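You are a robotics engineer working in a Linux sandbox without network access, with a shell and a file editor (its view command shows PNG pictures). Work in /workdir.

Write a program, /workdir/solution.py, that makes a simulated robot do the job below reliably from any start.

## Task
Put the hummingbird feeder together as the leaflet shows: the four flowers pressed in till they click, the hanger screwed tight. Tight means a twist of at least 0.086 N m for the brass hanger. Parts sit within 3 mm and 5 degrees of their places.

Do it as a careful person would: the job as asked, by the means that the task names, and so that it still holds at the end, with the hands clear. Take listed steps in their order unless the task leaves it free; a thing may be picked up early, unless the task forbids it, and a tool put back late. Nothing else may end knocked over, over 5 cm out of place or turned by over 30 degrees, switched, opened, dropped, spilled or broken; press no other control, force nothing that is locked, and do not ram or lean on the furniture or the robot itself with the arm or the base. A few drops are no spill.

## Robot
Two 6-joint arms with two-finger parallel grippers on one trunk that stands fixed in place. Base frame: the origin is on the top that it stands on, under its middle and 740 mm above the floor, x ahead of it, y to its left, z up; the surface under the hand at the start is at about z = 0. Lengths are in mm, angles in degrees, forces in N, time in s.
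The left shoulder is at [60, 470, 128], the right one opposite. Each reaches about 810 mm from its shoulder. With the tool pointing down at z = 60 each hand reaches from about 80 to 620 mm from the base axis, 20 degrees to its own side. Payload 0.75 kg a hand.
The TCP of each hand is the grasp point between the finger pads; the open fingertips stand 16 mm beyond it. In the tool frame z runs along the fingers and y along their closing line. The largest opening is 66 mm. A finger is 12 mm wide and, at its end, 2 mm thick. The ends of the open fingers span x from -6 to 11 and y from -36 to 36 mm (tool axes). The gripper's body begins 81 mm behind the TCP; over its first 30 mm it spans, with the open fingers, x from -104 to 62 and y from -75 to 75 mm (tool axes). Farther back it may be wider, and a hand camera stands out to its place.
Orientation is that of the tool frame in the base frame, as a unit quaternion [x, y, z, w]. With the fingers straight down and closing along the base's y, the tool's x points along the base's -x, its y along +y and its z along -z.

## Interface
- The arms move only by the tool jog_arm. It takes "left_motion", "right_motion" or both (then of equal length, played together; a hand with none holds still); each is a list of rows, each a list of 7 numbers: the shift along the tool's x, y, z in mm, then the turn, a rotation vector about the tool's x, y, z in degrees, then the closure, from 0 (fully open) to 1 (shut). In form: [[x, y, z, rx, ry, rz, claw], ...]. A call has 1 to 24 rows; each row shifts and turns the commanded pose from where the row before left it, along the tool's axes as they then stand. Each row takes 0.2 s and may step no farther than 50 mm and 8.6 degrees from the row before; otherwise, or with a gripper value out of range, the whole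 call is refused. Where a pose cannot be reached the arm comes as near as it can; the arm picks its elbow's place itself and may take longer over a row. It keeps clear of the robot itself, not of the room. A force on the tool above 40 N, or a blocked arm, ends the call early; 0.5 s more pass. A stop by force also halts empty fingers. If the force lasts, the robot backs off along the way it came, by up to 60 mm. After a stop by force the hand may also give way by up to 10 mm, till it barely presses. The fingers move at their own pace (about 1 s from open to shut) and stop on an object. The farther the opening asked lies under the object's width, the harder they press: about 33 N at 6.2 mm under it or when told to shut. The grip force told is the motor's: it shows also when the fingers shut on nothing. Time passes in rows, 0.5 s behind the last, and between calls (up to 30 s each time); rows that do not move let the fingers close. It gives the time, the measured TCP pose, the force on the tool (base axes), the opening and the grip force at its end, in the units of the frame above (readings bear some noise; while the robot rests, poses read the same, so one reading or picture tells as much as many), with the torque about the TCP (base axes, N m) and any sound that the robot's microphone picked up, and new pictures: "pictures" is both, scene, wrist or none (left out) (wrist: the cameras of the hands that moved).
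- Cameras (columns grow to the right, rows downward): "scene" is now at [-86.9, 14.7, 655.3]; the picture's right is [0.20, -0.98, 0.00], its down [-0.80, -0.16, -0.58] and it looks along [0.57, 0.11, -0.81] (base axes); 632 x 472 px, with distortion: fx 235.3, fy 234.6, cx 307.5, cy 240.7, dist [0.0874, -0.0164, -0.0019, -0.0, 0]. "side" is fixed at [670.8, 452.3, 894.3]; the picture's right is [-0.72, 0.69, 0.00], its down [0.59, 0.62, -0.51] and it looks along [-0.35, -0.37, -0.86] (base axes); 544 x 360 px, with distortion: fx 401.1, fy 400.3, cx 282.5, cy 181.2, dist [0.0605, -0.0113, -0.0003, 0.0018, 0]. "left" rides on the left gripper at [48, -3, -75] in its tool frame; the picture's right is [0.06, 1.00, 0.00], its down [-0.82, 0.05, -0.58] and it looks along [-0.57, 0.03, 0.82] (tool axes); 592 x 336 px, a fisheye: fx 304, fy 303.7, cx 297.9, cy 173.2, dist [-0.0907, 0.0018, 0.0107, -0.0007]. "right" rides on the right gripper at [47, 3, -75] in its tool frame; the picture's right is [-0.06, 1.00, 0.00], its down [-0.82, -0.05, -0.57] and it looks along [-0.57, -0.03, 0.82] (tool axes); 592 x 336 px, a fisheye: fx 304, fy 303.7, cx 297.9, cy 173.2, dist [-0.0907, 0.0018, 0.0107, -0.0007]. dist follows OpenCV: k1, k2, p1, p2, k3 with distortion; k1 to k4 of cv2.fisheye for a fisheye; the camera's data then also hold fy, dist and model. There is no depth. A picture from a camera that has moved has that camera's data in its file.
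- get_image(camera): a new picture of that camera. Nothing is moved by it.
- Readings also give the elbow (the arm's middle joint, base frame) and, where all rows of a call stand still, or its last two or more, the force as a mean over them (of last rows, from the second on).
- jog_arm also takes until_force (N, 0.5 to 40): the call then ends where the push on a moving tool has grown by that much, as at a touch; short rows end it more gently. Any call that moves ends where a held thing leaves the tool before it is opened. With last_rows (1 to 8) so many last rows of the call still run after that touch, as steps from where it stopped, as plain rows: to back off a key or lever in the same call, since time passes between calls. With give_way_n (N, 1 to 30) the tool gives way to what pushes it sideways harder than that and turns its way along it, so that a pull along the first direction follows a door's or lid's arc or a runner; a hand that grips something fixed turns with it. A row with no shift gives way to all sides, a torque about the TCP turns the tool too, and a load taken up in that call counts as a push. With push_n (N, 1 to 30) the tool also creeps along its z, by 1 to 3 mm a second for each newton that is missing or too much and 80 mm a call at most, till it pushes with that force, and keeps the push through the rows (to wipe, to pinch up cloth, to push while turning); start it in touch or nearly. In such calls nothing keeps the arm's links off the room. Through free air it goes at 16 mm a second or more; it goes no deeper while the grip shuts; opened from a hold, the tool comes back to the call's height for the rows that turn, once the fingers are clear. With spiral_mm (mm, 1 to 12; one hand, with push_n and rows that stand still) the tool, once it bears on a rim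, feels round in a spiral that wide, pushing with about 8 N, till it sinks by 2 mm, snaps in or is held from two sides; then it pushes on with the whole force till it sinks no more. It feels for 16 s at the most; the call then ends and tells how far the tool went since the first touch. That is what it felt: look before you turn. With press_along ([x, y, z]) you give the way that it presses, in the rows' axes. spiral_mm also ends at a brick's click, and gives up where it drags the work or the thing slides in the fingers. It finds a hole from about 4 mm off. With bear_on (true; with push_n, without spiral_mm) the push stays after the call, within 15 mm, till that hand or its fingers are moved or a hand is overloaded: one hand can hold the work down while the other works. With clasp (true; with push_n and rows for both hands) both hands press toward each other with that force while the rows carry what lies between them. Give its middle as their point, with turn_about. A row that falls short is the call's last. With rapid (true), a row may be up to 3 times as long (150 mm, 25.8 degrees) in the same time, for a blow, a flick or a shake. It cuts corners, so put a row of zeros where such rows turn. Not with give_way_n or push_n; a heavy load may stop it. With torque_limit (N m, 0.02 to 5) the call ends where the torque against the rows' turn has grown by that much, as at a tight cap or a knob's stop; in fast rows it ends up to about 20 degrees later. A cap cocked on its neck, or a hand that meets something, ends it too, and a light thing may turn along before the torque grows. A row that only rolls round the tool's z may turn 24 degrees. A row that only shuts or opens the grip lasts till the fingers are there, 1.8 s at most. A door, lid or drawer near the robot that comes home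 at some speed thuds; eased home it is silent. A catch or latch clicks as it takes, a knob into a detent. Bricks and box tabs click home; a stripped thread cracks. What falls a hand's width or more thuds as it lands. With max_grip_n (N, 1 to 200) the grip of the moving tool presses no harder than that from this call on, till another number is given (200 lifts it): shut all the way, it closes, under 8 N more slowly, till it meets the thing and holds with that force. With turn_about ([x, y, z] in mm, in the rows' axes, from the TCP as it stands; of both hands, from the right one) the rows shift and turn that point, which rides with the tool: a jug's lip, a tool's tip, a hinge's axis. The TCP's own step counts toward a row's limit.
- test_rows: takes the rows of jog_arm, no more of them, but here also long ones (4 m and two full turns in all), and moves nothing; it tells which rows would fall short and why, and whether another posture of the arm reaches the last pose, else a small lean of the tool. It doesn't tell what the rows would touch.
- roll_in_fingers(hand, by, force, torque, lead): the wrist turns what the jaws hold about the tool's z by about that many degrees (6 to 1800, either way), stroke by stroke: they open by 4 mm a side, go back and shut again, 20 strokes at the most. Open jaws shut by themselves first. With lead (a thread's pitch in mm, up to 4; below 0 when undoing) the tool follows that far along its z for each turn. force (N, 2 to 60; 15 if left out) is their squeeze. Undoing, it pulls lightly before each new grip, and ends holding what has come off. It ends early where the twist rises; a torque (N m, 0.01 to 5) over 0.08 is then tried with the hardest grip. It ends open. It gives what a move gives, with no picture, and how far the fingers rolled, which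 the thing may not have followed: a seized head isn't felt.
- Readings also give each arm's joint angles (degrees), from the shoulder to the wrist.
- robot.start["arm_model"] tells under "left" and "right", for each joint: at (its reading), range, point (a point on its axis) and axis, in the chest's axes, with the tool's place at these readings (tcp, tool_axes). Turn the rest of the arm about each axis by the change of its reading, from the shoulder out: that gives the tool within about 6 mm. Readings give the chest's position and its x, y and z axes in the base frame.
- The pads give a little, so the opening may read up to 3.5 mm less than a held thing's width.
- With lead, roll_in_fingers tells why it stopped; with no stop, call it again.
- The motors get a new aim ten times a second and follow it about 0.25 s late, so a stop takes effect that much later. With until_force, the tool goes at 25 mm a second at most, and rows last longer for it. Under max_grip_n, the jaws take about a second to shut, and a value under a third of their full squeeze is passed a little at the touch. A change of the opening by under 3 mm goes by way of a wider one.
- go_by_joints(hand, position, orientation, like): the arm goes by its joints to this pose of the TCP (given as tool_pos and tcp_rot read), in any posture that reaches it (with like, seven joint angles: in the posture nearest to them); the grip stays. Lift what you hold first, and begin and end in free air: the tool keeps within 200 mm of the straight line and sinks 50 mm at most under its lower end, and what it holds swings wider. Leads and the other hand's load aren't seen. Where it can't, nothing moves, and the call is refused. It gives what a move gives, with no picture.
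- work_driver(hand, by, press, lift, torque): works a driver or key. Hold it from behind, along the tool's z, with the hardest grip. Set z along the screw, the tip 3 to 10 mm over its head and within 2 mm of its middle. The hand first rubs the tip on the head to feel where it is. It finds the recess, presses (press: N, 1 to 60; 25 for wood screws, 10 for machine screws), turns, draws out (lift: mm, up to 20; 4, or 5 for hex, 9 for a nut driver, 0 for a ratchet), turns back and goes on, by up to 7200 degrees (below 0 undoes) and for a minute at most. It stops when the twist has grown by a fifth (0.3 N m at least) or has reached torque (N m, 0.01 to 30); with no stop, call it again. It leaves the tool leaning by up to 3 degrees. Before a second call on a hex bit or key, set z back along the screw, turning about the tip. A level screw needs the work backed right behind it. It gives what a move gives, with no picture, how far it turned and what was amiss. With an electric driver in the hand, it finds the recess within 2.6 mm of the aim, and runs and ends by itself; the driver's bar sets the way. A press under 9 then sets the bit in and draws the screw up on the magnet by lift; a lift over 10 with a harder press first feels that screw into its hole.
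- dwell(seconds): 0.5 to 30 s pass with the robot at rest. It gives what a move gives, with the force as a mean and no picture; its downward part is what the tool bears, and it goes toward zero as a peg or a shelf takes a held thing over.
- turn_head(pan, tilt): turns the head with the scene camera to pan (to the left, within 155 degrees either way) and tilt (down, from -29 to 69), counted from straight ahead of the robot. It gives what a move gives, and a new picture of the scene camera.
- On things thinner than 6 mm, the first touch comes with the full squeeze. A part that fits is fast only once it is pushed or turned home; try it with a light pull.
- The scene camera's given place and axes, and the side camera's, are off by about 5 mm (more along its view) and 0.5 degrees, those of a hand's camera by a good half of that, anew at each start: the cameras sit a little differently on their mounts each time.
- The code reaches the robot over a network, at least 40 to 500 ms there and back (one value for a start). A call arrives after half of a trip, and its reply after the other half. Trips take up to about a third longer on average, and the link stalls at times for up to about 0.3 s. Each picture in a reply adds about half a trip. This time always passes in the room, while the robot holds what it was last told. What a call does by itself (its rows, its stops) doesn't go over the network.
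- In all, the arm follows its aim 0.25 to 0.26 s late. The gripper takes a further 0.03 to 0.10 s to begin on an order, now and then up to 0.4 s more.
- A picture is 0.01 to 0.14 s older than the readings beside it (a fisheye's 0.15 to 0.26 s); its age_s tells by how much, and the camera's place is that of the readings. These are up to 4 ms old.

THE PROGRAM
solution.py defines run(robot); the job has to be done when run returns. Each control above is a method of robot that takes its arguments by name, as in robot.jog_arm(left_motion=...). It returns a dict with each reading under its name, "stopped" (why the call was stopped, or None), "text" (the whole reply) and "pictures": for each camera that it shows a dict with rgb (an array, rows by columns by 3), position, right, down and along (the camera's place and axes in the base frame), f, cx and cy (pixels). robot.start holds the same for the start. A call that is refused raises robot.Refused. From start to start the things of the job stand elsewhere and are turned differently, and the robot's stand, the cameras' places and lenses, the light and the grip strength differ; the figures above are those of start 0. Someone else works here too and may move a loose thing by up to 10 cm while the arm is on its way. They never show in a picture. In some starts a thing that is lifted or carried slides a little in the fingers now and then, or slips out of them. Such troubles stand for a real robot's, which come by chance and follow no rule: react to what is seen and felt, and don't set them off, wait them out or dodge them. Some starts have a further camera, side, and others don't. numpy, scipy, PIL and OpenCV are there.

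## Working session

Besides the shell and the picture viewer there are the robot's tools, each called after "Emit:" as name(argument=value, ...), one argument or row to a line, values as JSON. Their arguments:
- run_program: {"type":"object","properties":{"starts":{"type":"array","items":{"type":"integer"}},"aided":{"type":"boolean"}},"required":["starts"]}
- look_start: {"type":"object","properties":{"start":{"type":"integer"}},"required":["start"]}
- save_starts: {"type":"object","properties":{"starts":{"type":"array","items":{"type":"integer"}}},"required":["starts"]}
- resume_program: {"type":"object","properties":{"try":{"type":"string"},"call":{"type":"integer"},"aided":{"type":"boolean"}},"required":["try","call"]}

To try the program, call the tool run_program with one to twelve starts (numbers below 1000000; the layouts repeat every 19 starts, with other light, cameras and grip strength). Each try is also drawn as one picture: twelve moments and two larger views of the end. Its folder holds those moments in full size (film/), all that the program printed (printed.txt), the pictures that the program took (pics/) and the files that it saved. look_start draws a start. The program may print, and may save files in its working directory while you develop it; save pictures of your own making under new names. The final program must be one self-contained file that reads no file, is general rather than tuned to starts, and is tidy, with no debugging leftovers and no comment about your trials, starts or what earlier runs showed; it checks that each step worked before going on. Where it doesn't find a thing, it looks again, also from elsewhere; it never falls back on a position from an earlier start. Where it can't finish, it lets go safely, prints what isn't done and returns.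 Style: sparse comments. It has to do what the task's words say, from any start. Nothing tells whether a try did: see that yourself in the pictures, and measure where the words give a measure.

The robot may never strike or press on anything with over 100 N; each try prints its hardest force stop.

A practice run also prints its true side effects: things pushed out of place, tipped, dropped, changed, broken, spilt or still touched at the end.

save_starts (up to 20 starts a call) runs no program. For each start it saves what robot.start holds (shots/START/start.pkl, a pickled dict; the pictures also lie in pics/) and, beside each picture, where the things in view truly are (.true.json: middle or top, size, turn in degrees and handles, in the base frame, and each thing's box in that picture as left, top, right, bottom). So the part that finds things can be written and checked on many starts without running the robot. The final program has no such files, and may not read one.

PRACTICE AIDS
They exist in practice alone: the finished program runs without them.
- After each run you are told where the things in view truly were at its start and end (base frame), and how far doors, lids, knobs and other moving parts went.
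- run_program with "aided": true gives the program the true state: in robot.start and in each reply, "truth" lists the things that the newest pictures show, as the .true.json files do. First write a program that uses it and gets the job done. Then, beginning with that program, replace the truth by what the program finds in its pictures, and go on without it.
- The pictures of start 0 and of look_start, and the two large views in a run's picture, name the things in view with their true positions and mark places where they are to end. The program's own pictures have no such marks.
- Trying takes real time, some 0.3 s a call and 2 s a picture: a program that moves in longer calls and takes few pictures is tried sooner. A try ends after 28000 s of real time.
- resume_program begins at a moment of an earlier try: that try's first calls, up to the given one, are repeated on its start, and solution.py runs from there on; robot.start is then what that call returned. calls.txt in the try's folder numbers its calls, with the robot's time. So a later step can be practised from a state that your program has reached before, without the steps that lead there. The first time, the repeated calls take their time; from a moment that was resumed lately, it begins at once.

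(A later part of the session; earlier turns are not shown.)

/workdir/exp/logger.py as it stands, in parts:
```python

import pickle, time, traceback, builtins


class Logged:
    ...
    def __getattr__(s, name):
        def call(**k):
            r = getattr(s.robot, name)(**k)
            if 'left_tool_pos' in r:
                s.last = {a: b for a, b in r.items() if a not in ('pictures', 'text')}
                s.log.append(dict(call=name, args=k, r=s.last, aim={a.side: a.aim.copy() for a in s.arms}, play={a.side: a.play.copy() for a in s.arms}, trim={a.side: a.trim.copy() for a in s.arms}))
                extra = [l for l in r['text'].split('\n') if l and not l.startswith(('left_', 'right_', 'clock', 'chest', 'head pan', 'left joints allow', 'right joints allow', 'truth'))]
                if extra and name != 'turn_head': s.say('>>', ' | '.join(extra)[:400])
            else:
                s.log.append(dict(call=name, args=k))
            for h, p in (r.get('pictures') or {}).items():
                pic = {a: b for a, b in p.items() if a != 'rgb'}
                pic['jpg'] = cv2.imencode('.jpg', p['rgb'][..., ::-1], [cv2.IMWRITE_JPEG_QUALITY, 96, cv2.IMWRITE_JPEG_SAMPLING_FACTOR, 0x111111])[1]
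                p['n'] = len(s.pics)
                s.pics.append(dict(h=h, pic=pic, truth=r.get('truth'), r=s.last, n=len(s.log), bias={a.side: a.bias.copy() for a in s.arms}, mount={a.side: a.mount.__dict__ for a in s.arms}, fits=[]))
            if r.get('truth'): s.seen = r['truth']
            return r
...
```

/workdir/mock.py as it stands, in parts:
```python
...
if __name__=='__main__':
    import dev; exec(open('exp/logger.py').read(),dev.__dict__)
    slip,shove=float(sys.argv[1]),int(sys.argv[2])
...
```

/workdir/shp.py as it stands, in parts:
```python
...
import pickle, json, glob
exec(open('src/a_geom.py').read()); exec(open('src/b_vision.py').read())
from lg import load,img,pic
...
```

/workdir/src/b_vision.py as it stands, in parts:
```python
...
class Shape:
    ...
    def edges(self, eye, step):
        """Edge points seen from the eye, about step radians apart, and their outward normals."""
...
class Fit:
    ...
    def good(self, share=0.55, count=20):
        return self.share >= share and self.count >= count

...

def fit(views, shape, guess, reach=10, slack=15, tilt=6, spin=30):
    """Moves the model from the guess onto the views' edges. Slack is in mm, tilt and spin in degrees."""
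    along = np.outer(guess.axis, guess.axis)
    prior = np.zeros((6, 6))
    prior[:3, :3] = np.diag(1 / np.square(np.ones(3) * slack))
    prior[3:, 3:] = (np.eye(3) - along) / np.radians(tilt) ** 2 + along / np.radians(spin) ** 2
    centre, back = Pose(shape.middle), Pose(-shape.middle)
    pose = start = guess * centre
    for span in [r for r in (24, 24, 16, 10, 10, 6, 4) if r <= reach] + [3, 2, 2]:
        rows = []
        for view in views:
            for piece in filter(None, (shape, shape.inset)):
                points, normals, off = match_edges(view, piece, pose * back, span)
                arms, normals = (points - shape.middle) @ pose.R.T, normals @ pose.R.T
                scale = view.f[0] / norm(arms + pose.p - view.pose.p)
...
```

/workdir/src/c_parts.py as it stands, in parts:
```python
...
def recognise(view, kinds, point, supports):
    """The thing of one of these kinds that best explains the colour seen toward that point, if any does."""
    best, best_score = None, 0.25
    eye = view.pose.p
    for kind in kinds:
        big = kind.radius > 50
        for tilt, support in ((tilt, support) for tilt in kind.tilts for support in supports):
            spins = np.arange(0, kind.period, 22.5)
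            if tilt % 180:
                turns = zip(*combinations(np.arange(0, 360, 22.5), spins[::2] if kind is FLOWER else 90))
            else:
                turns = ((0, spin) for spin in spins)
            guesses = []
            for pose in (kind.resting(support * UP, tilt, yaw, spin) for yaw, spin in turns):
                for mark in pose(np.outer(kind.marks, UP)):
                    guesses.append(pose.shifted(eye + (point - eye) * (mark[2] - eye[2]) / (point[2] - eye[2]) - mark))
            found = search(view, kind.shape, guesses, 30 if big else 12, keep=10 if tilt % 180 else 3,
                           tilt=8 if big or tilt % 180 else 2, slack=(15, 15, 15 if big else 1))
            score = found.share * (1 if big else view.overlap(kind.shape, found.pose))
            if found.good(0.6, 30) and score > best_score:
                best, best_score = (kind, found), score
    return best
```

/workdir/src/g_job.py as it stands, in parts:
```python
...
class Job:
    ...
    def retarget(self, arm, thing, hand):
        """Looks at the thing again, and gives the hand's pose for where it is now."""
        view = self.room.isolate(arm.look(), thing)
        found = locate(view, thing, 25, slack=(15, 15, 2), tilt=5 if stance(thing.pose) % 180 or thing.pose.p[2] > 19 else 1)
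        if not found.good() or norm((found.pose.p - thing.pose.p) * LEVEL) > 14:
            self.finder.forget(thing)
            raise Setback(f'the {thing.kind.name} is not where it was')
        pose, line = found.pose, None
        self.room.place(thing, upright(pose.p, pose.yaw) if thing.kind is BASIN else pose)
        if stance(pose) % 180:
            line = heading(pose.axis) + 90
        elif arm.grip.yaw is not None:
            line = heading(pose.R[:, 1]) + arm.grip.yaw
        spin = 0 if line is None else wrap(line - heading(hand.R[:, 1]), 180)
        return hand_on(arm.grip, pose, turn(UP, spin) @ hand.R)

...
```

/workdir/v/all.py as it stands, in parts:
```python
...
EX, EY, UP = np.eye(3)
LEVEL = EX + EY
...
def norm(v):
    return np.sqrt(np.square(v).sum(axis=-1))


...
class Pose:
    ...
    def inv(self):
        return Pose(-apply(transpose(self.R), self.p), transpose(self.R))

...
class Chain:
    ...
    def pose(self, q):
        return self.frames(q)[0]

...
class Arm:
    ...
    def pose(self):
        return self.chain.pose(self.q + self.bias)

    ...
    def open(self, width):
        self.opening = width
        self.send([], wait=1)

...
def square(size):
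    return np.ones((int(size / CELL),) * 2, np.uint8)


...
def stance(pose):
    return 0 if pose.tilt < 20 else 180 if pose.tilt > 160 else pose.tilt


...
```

View /workdir/v/a.png

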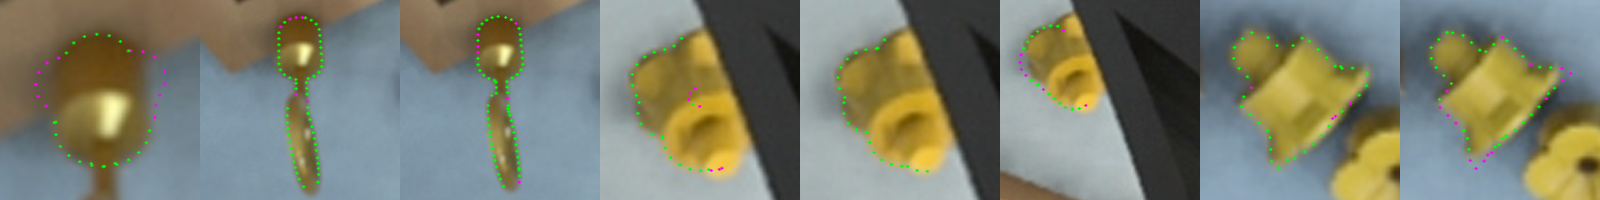

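```bash
cd /workdir; python3 - <<'E'
p='src/b_vision.py'; s=open(p).read()
s=s.replace('''def fit(views, shape, guess, reach=10, slack=15, tilt=6, spin=30):
    """Moves the model from the guess onto the views' edges. Slack is in mm, tilt and spin in degrees."""
    along = np.outer(guess.axis, guess.axis)
    prior = np.zeros((6, 6))
    prior[:3, :3] = np.diag(1 / np.square(np.ones(3) * slack))
    prior[3:, 3:] = (np.eye(3) - along) / np.radians(tilt) ** 2 + along / np.radians(spin) ** 2
''','''def fit(views, shape, guess, reach=10, slack=15, tilt=6, spin=30, yaw=0):
    """Moves the model from the guess onto the views' edges.

    Reach is in pixels and slack in mm; tilt, spin (about its axis) and yaw (about the vertical) are in degrees."""
    freedoms = np.radians(np.vstack([tilt * np.eye(3), spin * guess.axis, yaw * UP]))
    prior = np.zeros((6, 6))
    prior[:3, :3] = np.diag(1 / np.square(np.ones(3) * slack))
    prior[3:, 3:] = np.linalg.inv(freedoms.T @ freedoms)
''')
open(p,'w').write(s)
p='src/c_parts.py'; s=open(p).read()
s=s.replace("tilt=8 if big or tilt % 180 else 2, slack=(15, 15, 15 if big else 1))","tilt=8 if big else 2, yaw=12, slack=(15, 15, 15 if big else 2))")
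open(p,'w').write(s)
p='src/g_job.py'; s=open(p).read()
s=s.replace("""slack=(15, 15, 2), tilt=5 if stance(thing.pose) % 180 or thing.pose.p[2] > 19 else 1)
        if not found.good() or norm((found.pose.p - thing.pose.p) * LEVEL) > 14:""","""slack=(15, 15, 6), tilt=5 if thing.pose.p[2] > 19 else 1.5, yaw=8)
        if not found.good() or norm((found.pose.p - thing.pose.p) * LEVEL) > 22:""")
open(p,'w').write(s)
p='exp/logger.py'; s=open(p).read()
s=s.replace("""            r = getattr(s.robot, name)(**k)
""","""            if s.last.get('clock', 0) > CLOCK_LIMIT: raise TimeoutError('clock')
            r = getattr(s.robot, name)(**k)
""").replace("import pickle, time, traceback, builtins","import pickle, time, traceback\nCLOCK_LIMIT = 1100")
open(p,'w').write(s)
E
export OMP_NUM_THREADS=1; (timeout 550 python3 mock.py 0 0 1 2 4 > v/m1.txt 2>&1 &  timeout 550 python3 mock.py 0 0 6 0 10 > v/m2.txt 2>&1; wait); cat v/m1.txt v/m2.txt | grep -v Fitted
```

```text
== start 1
   grasp left basin [-0.78  0.37  0.53] lean 0 world 0 q [-54.  30.  77.   3.  72.  -1.]
   put basin tilt 1 low 0.0 [211.69  21.46   0.  ]
   grasp left cover [-1.08  0.59  0.6 ] lean 0 world 0 q [ -7.  -7. 138.   3.  46.  -4.]
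   grasp right flower [-0.69 -0.5   0.69] lean -0 world 0 q [ 59.   9. 120.  -1.  52.   4.]
   grasp right flower [-0.74 -0.76  1.3 ] lean -20 world 20 q [44. 55. 41. -4. 64.  7.]
   grasp right flower [-1.57 -0.68  1.35] lean -0 world 0 q [ 31.  37.  74.  -1.  70. -15.]
   grasp right flower [-1.72 -0.7   1.05] lean -5 world 5 q [27. 26. 93. -3. 57. 21.]
   grasp left ant guard cup [-1.46  0.73  1.38] lean 0 world 0 q [-78.   9. 120.   3.  49. -19.]
   grasp right hanger [-1.57 -0.58  1.89] lean -0 world 0 q [ 64.  17. 100.  -1.  63. -63.]
The feeder is put together.
== end 1 on 8 turned 1655 clock 656 calls 291 pics 125 real 29 bias err 0.56
== start 2
   grasp left basin [-0.06  1.19  0.31] lean -0 world 0 q [-49.  36.  67.   6.  75.   0.]
   put basin tilt 0 low -0.0 [220.41  29.14   0.  ]
   grasp left cover [0.29 1.75 1.45] lean -0 world 0 q [  2.  11. 116.   6.  50.  -2.]
   grasp right flower [-0.46 -1.77  1.6 ] lean 0 world 0 q [ 69.  20. 103.   0.  57. -12.]
   grasp left basin [0.33 1.2  0.79] lean -0 world 0 q [-70.  27.  83.   6.  68.   2.]
   put basin tilt 1 low -0.0 [218.97   9.92   0.  ]
   grasp right flower [-0.08 -1.56  1.89] lean -140 world 40 q [ 77.  10. 133. -45.  59. -40.]
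   TOUCH 97 right table -4.1 [ 236.04 -263.22   86.29] flower
   TOUCH 100 right table -158.8 [ 183.48 -215.21    6.11] flower
   put flower tilt 103 low 0.0 [ 193.79 -221.42    0.  ]
Setback: no clear way for the right arm
Setback: no clear way for the right arm
Setback: no clear way for the right arm
Setback: no clear way for the right arm
Setback: no clear way for the right arm
Setback: no clear way for the right arm
Setback: no clear way for the right arm
Setback: no clear way for the right arm
Setback: no clear way for the right arm
Not done: flower, flower, flower, ant guard cup, hanger
== end 2 on 3 turned 0 clock 261 calls 103 pics 66 real 21 bias err 0.18
== start 4
   grasp left basin [-1.07  0.77 -1.86] lean -5 world 5 q [-53.  37.  65.  -2.  75.   2.]
   put basin tilt 1 low 0.0 [218.7    3.01   0.  ]
   grasp left cover [-0.69  0.18 -2.06] lean -0 world 0 q [-28.  11. 116.  -2.  55.  -6.]
   grasp right flower [-1.48 -0.68 -0.21] lean 0 world 0 q [ 65.   9. 120.  -5.  55.   1.]
   TOUCH 70 right cover -5.1 [204.11 -41.72  55.29] flower
   TOUCH 74 right basin -23.3 [194.87 -44.31  35.5 ] flower
   TOUCH 75 right cover -22.5 [193.36 -46.23  29.32] flower
   TOUCH 76 right basin -20.0 [189.45 -50.22  29.29] flower
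   put flower tilt 6 low -0.0 [187.87 -55.17   0.  ]
Setback: the flower is not to be seen
   grasp right flower [-0.35 -0.95  0.25] lean -0 world 0 q [73. 21. 94. -5. 68. 12.]
   TOUCH 94 right cover -2.5 [201.57 -40.31  58.3 ] flower
   TOUCH 95 right cover -10.1 [202.12 -40.21  50.69] flower
   TOUCH 98 right basin -25.6 [195.22 -41.93  34.06] flower
   TOUCH 100 right cover -22.6 [189.96 -47.04  29.84] flower
   TOUCH 100 right basin -20.6 [189.44 -49.29  29.82] flower
   put flower tilt 5 low -0.0 [189.47 -51.25   0.  ]
Setback: the flower is not to be seen
   grasp right flower [ 0.09 -0.36 -0.6 ] lean -0 world 0 q [73. 21. 94. -5. 69. -7.]
   TOUCH 118 right cover -3.1 [234.72  50.54  56.8 ] flower
   TOUCH 120 right cover -11.7 [234.25  51.93  48.28] flower
   put flower tilt 7 low 0.0 [216.54  35.57   0.  ]
   TOUCH 125 right basin -31.0 [218.62  39.33  17.61] None
Setback: the flower is not to be seen
   grasp right flower [ 0.48 -1.22 -0.25] lean -0 world 0 q [ 66.  -1. 133.  -5.  51.  15.]
   TOUCH 143 right cover -3.3 [266.43 -17.33  57.09] flower
   TOUCH 145 right cover -11.0 [265.77 -16.7   49.29] flower
   put flower tilt 7 low -0.0 [244.59 -28.65   0.  ]
   TOUCH 150 right cover -30.1 [249.33 -27.68  20.26] None
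   TOUCH 151 right basin -15.4 [250.31 -27.34  34.11] None
Setback: the flower is not to be seen
   grasp right flower [ 0.16 -1.37 -0.62] lean -0 world 0 q [ 67.  28.  82.  -5.  73. -69.]
   TOUCH 170 right cover -2.4 [261.63 -13.43  57.55] flower
   TOUCH 175 right cover -31.1 [250.8  -16.26  28.97] flower
   put flower tilt 6 low -0.0 [245.97 -26.82   0.  ]
   TOUCH 177 right basin -25.6 [246.74 -22.19  19.2 ] None
Setback: the flower is not to be seen
   grasp left flower [-0.64  0.23 -0.92] lean -5 world 5 q [-70.  37.  67.   2.  74. -38.]
   TOUCH 197 left cover -3.5 [197.39 -40.29  56.33] flower
   TOUCH 200 left cover -27.2 [199.26 -31.44  32.76] flower
   put flower tilt 8 low -0.0 [198.7  -12.32   0.  ]
   TOUCH 203 left basin -28.6 [198.74 -16.15  19.07] None
Setback: the flower is not to be seen
   grasp right flower [-0.28 -1.01 -0.44] lean 5 world 5 q [36. 39. 71. -1. 77. 59.]
   TOUCH 219 right cover -3.1 [264.02 -20.7   56.78] flower
   TOUCH 220 right cover -6.7 [263.89 -20.82  53.07] flower
   TOUCH 223 right basin -29.7 [260.92 -27.54  28.78] flower
   TOUCH 225 right basin -27.5 [257.5  -33.93  28.77] flower
   put flower tilt 4 low -0.0 [253.27 -36.76   0.  ]
   TOUCH 226 right cover -30.0 [257.04 -36.34  19.53] None
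Setback: the flower is not to be seen
   grasp right flower [ 0.34 -0.64 -0.07] lean -0 world 0 q [ 66.  28.  83.  -5.  73. -45.]
   TOUCH 244 right cover -3.0 [263.11 -23.81  57.5 ] flower
   TOUCH 245 right cover -9.0 [262.77 -26.36  51.57] flower
   put flower tilt 6 low 31.7 [240.59 -33.39   0.  ]
Setback: the flower is not to be seen
Not done: flower, flower, flower, flower, ant guard cup, hanger
== end 4 on 2 turned 0 clock 625 calls 255 pics 155 real 44 bias err 0.67
== start 6
   grasp right basin [ 0.38  1.72 -1.88] lean 0 world 0 q [ 49.  35.  69.  -3.  74. -44.]
   put basin tilt 1 low 0.0 [223.72   6.67   0.  ]
   grasp left cover [1.06 2.14 0.45] lean -0 world 0 q [-47.  26.  91.   0.  61.  42.]
   grasp right flower [-0.39  2.08 -0.67] lean 0 world 0 q [ 66.  13. 114.  -3.  51. -23.]
   TOUCH 81 right cover -2.6 [236.36 -38.35  57.27] flower
   TOUCH 85 right basin -23.5 [230.65 -44.86  33.99] flower
   TOUCH 85 right cover -22.5 [228.42 -47.86  28.77] flower
   put flower tilt 8 low -0.0 [219.62 -63.95   0.  ]
Setback: the flower is not to be seen
   grasp right flower [-0.02  2.73  0.37] lean -0 world 0 q [ 69.  21.  93.  -3.  64. -39.]
   TOUCH 111 right cover -2.2 [267.15  30.09  58.67] flower
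   TOUCH 115 right cover -31.2 [256.48  19.02  29.72] flower
   put flower tilt 7 low -0.0 [249.89  10.2    0.  ]
   TOUCH 117 right basin -27.5 [253.13  13.39  20.01] None
Setback: the flower is not to be seen
Setback: the right hand has no room to look
Setback: the right hand has no room to look
Setback: the right hand has no room to look
Setback: the right hand has no room to look
Setback: the right hand has no room to look
Setback: the right hand has no room to look
Not done: flower, flower, flower, flower, ant guard cup, hanger
== end 6 on 2 turned 0 clock 430 calls 157 pics 113 real 30 bias err 0.67
== start 0
   grasp left basin [ 0.89  2.42 -0.47] lean -20 world 20 q [-56.  47.  48.  17.  75. -61.]
Setback: the left arm cannot reach
Setback: the left arm cannot reach
Setback: the left arm cannot reach
Setback: the left arm cannot reach
Setback: the left arm cannot reach
Setback: the left arm cannot reach
Setback: the left arm cannot reach
Setback: the left arm cannot reach
   put basin tilt 1 low 0.0 [369.6  142.82   0.  ]
Not done: cover, flower, flower, flower, flower, ant guard cup, hanger
== end 0 on 1 turned 0 clock 118 calls 52 pics 37 real 12 bias err 0.25
== start 10
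   grasp left basin [2.26 1.6  0.98] lean -15 world 15 q [-47.  15. 103.   2.  48.  -9.]
Setback: the left arm cannot reach
Setback: the left arm cannot reach
Setback: the left arm cannot reach
Setback: the left arm cannot reach
Setback: the left arm cannot reach
Setback: the left arm cannot reach
Setback: the left arm cannot reach
Setback: the left arm cannot reach
   put basin tilt 1 low -0.0 [228.7  242.93   0.  ]
Not done: cover, flower, flower, flower, flower, ant guard cup, hanger
== end 10 on 1 turned 0 clock 120 calls 54 pics 38 real 12 bias err 0.38
```

```bash
cd /workdir; grep -B12 -A3 -m1 "no clear way" v/m2/notes.txt | cut -c1-200; echo; grep -B6 -m1 "cannot reach" v/m0/notes.txt | cut -c1-200; grep -B6 -m1 "cannot reach" v/m10/notes.txt | cut -c1-200; echo; grep "cover" v/m4/notes.txt | head -40 | cut -c1-180
```

```text
[153 247s p62]  set_down right <179.1 -214.5 18.3 y60 t100.0> <180.5 -215.3 23.5 y-30 t140.0>
[154 252s p62]   travel -> right <183.4 -215.4 27.4 y150 t61.8> err [ 0.5 -0.2  0.3 -0.  -0.1 -0.1] [ 95.1  60.  109.7 -60.5 122.9  -9.3]
[155 252s p63]   check_hold -> p63 flower fit<179.6 -214.8 38.6 y77 t99.9> 1.00/49 in hand <11.6 1.4 1.5 y-144 t38.2> w 20
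[156 254s p63]   line -> right <183.4 -215.4 13.4 y150 t61.8> err [-0.1 -0.3  0.1 -0.  -0.1 -0.1] F [0. 0. 0.]
[157 256s p63]   line -> right <183.4 -215.4 5.4 y150 t61.8> err [ 0.1 -0.2  0.1  0.   0.   0. ] F [0.  0.  0.3]
[157 256s p63]   forget flower<179.3 -214.8 18.3 y77 t100.0>
[157 256s p63]   let_go right
[158 258s p63]    press -> right 2 <184.5 -216.0 5.7 y150 t62.5> F [0.  0.  1.6] snap
[159 259s p63]    open -> right 42 42.00
[160 261s p63]    line -> right <149.8 -196.3 -17.3 y150 t62.5> err [-0.   0.1 -0.2  0.   0.1  0.1] F [0 0 0]
[160 261s p63] advance flower
[160 261s p63]  survey flower
[160 261s p63]    SETBACK no clear way for the right arm
[160 261s p63] recover left
[160 261s p63] recover right
[160 261s p63] advance flower

[42 66s p18]    open -> left 0 5.50
[42 66s p18]  lift left
[43 68s p18]   line -> left <443.5 8.9 91.5 y-179 t160.1> err [-0.  -0.7 -0.9 -0.1 -0.1 -0.1] F [0. 0. 0.]
[44 68s p19]  check_hold -> p19 basin fit<444.7 6.2 18.8 y32 t0.4> 1.00/144 in hand <23.5 -1.9 67.9 y148 t160.2> w 5.50
[44 68s p19]  plan -> 0 (grip63 -15) <370.0 -60.0 0.0 y0 t0.0> <365.7 -57.5 70.0 y-30 t165.0> True
[44 68s p19]  set_down left <370.0 -60.0 0.0 y0 t0.0> <365.7 -57.5 70.0 y-30 t165.0>
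[44 68s p19]    SETBACK the left arm cannot reach
[44 72s p19]    open -> left 0 5.50
[44 72s p19]  lift left
[45 74s p19]   line -> left <365.4 139.9 92.9 y139 t164.7> err [-1.1  0.2 -1.5  0.2  0.2  0. ] F [0. 0. 0.]
[46 74s p20]  check_hold -> p20 basin fit<361.4 140.3 19.2 y19 t0.3> 0.99/162 in hand <20.8 -1.6 69.0 y119 t164.8> w 5.50
[46 74s p20]  plan -> 0 (grip63 -15) <170.0 -130.0 0.0 y0 t0.0> <171.3 -125.2 70.0 y-105 t165.0> True
[46 74s p20]  set_down left <170.0 -130.0 0.0 y0 t0.0> <171.3 -125.2 70.0 y-105 t165.0>
[46 74s p20]    SETBACK the left arm cannot reach

[0 0s p-1] advance cover
[21 31s p9]  survey cover
[24 40s p10]   inspect [354. 297.  12.] (cover)
[26 42s p11]    recognise -> [366. 300.  12.] (p11 cover fit<368.0 301.6 1.1 y22 t0.1> 0.77/170)
[26 42s p11]    register -> cover<367.0 301.9 0.0 y22 t0.0>  [-0.7  0.1  0.4  1.6 -2.2  0.3] [ 0.  -0.1 -0.5  5.4 -3.2  2.2]
[53 82s p21] advance cover
[53 82s p21]  survey cover
[57 91s p23]  grasp left cover<367.0 301.9 0.0 y22 t0.0> grip22 <369.8 300.7 31.0 y157 t180.0>
[59 94s p24]   locate -> p24 cover fit<367.0 301.8 -0.4 y22 t0.1> 0.67/155
[61 97s p25]   locate -> p25 cover fit<367.2 301.7 -0.8 y23 t0.1> 0.65/174
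[62 99s p25]   close_on left cover<367.2 301.7 -0.8 y23 t0.1> <369.9 300.5 30.2 y157 t180.0>
[63 99s p26]    locate -> p26 cover fit<367.2 301.6 -1.0 y23 t0.1> 0.65/189
[66 102s p27]  check_hold -> p27 cover fit<366.0 303.0 18.0 y23 t0.4> 0.73/173 in hand <3.3 0.0 31.1 y134 t180.0> w 33
[70 112s p29]      check_hold -> p28 cover fit<219.0 1.2 86.1 y-30 t0.2> 0.72/171 in hand <3.3 0.0 31.1 y134 t180.0> w 33
[70 112s p29]      locate -> p28 cover fit<219.0 1.3 86.1 y-30 t0.2> 0.72/171
[70 112s p29]      locate -> p29 cover fit<219.6 -0.8 86.1 y-28 t0.4> 1.00/119
[70 112s p29]     measure -> cover<219.3 0.4 87.0 y-30 t0.3> basin<218.4 1.7 0.0 y-0 t0.0> rel <0.9 -1.2 87.0 y-29 t0.3>  
[73 115s p31]      check_hold -> p30 cover fit<218.7 1.5 71.2 y-30 t0.3> 0.73/172 in hand <3.3 0.0 31.1 y134 t180.0> w 33
[73 115s p31]      locate -> p30 cover fit<218.7 1.5 71.2 y-30 t0.3> 0.72/171
[73 115s p31]      locate -> p31 cover fit<219.3 -0.4 71.3 y-28 t0.1> 1.00/108
[73 115s p31]     measure -> cover<219.0 0.7 72.3 y-30 t0.2> basin<218.5 1.7 0.0 y-0 t0.0> rel <0.6 -1.0 72.3 y-30 t0.2>  
[79 122s p33]     check_hold -> p32 cover fit<218.2 2.3 60.6 y-30 t1.0> 0.73/173 in hand <3.3 0.0 31.1 y134 t180.0> w 33
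[79 122s p33]     locate -> p32 cover fit<218.3 2.3 60.6 y-30 t1.0> 0.73/172
[79 122s p33]     locate -> p33 cover fit<218.9 0.3 60.7 y-29 t1.2> 1.00/117
[79 122s p33]    measure -> cover<218.6 1.4 61.6 y-30 t1.1> basin<218.5 1.8 0.0 y-1 t0.0> rel <0.1 -0.3 61.6 y-30 t1.1>  
[84 132s p33]   accept left cover<218.5 1.8 20.0 y-30 t1.5> basin<218.5 1.8 0.0 y-1 t0.0> <0.0 0.0 20.0 y-0 t0.0> 2.50
[86 132s p35]     locate -> p34 cover fit<218.5 1.4 21.1 y-30 t2.8> 0.39/99
[86 132s p35]     locate -> p35 cover fit<218.9 0.3 19.2 y-29 t0.1> 0.80/128
[86 132s p35]    measure -> cover<218.7 0.6 20.3 y-28 t0.1> basin<218.6 1.4 0.0 y-0 t0.0> rel <0.1 -0.8 20.3 y-28 t0.1>  
[100 164s p40]   enter right cover<218.6 1.4 20.0 y-28 t0.0> <-0.0 -48.0 12.0 y28 t0.0>
[100 164s p40]    line_up right cover<218.6 1.4 20.0 y-28 t0.0> <-0.0 -48.0 12.0 y28 t0.0>
[102 164s p42]      locate -> p41 cover fit<219.1 0.6 20.3 y-23 t0.2> 0.83/177
[102 164s p42]      locate -> p42 cover fit<218.5 -0.8 20.6 y-29 t0.4> 0.68/159
[102 164s p42]     measure -> flower<195.9 -41.3 49.3 y15 t0.2> cover<218.7 -0.2 20.0 y-23 t0.0> rel <-5.1 -46.7 29.3 y38 t0.2>  
[105 167s p44]      locate -> p43 cover fit<219.1 0.5 20.3 y-21 t0.1> 0.87/184
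[105 167s p44]      locate -> p44 cover fit<218.5 -0.9 20.6 y-13 t0.4> 0.72/156
[105 167s p44]     measure -> flower<201.9 -43.3 36.8 y16 t0.4> cover<218.7 -0.3 20.0 y-17 t0.0> rel <-3.2 -46.1 16.8 y34 t0.4>  
[109 170s p46]      locate -> p45 cover fit<219.1 0.5 20.3 y-19 t0.2> 0.88/183
[109 170s p46]      locate -> p46 cover fit<218.5 -0.8 20.6 y-13 t0.5> 0.73/154
[109 170s p46]     measure -> flower<203.9 -44.7 36.6 y16 t0.7> cover<218.8 -0.1 20.0 y-18 t0.0> rel <-0.7 -47.1 16.6 y33 t0.7>  
```

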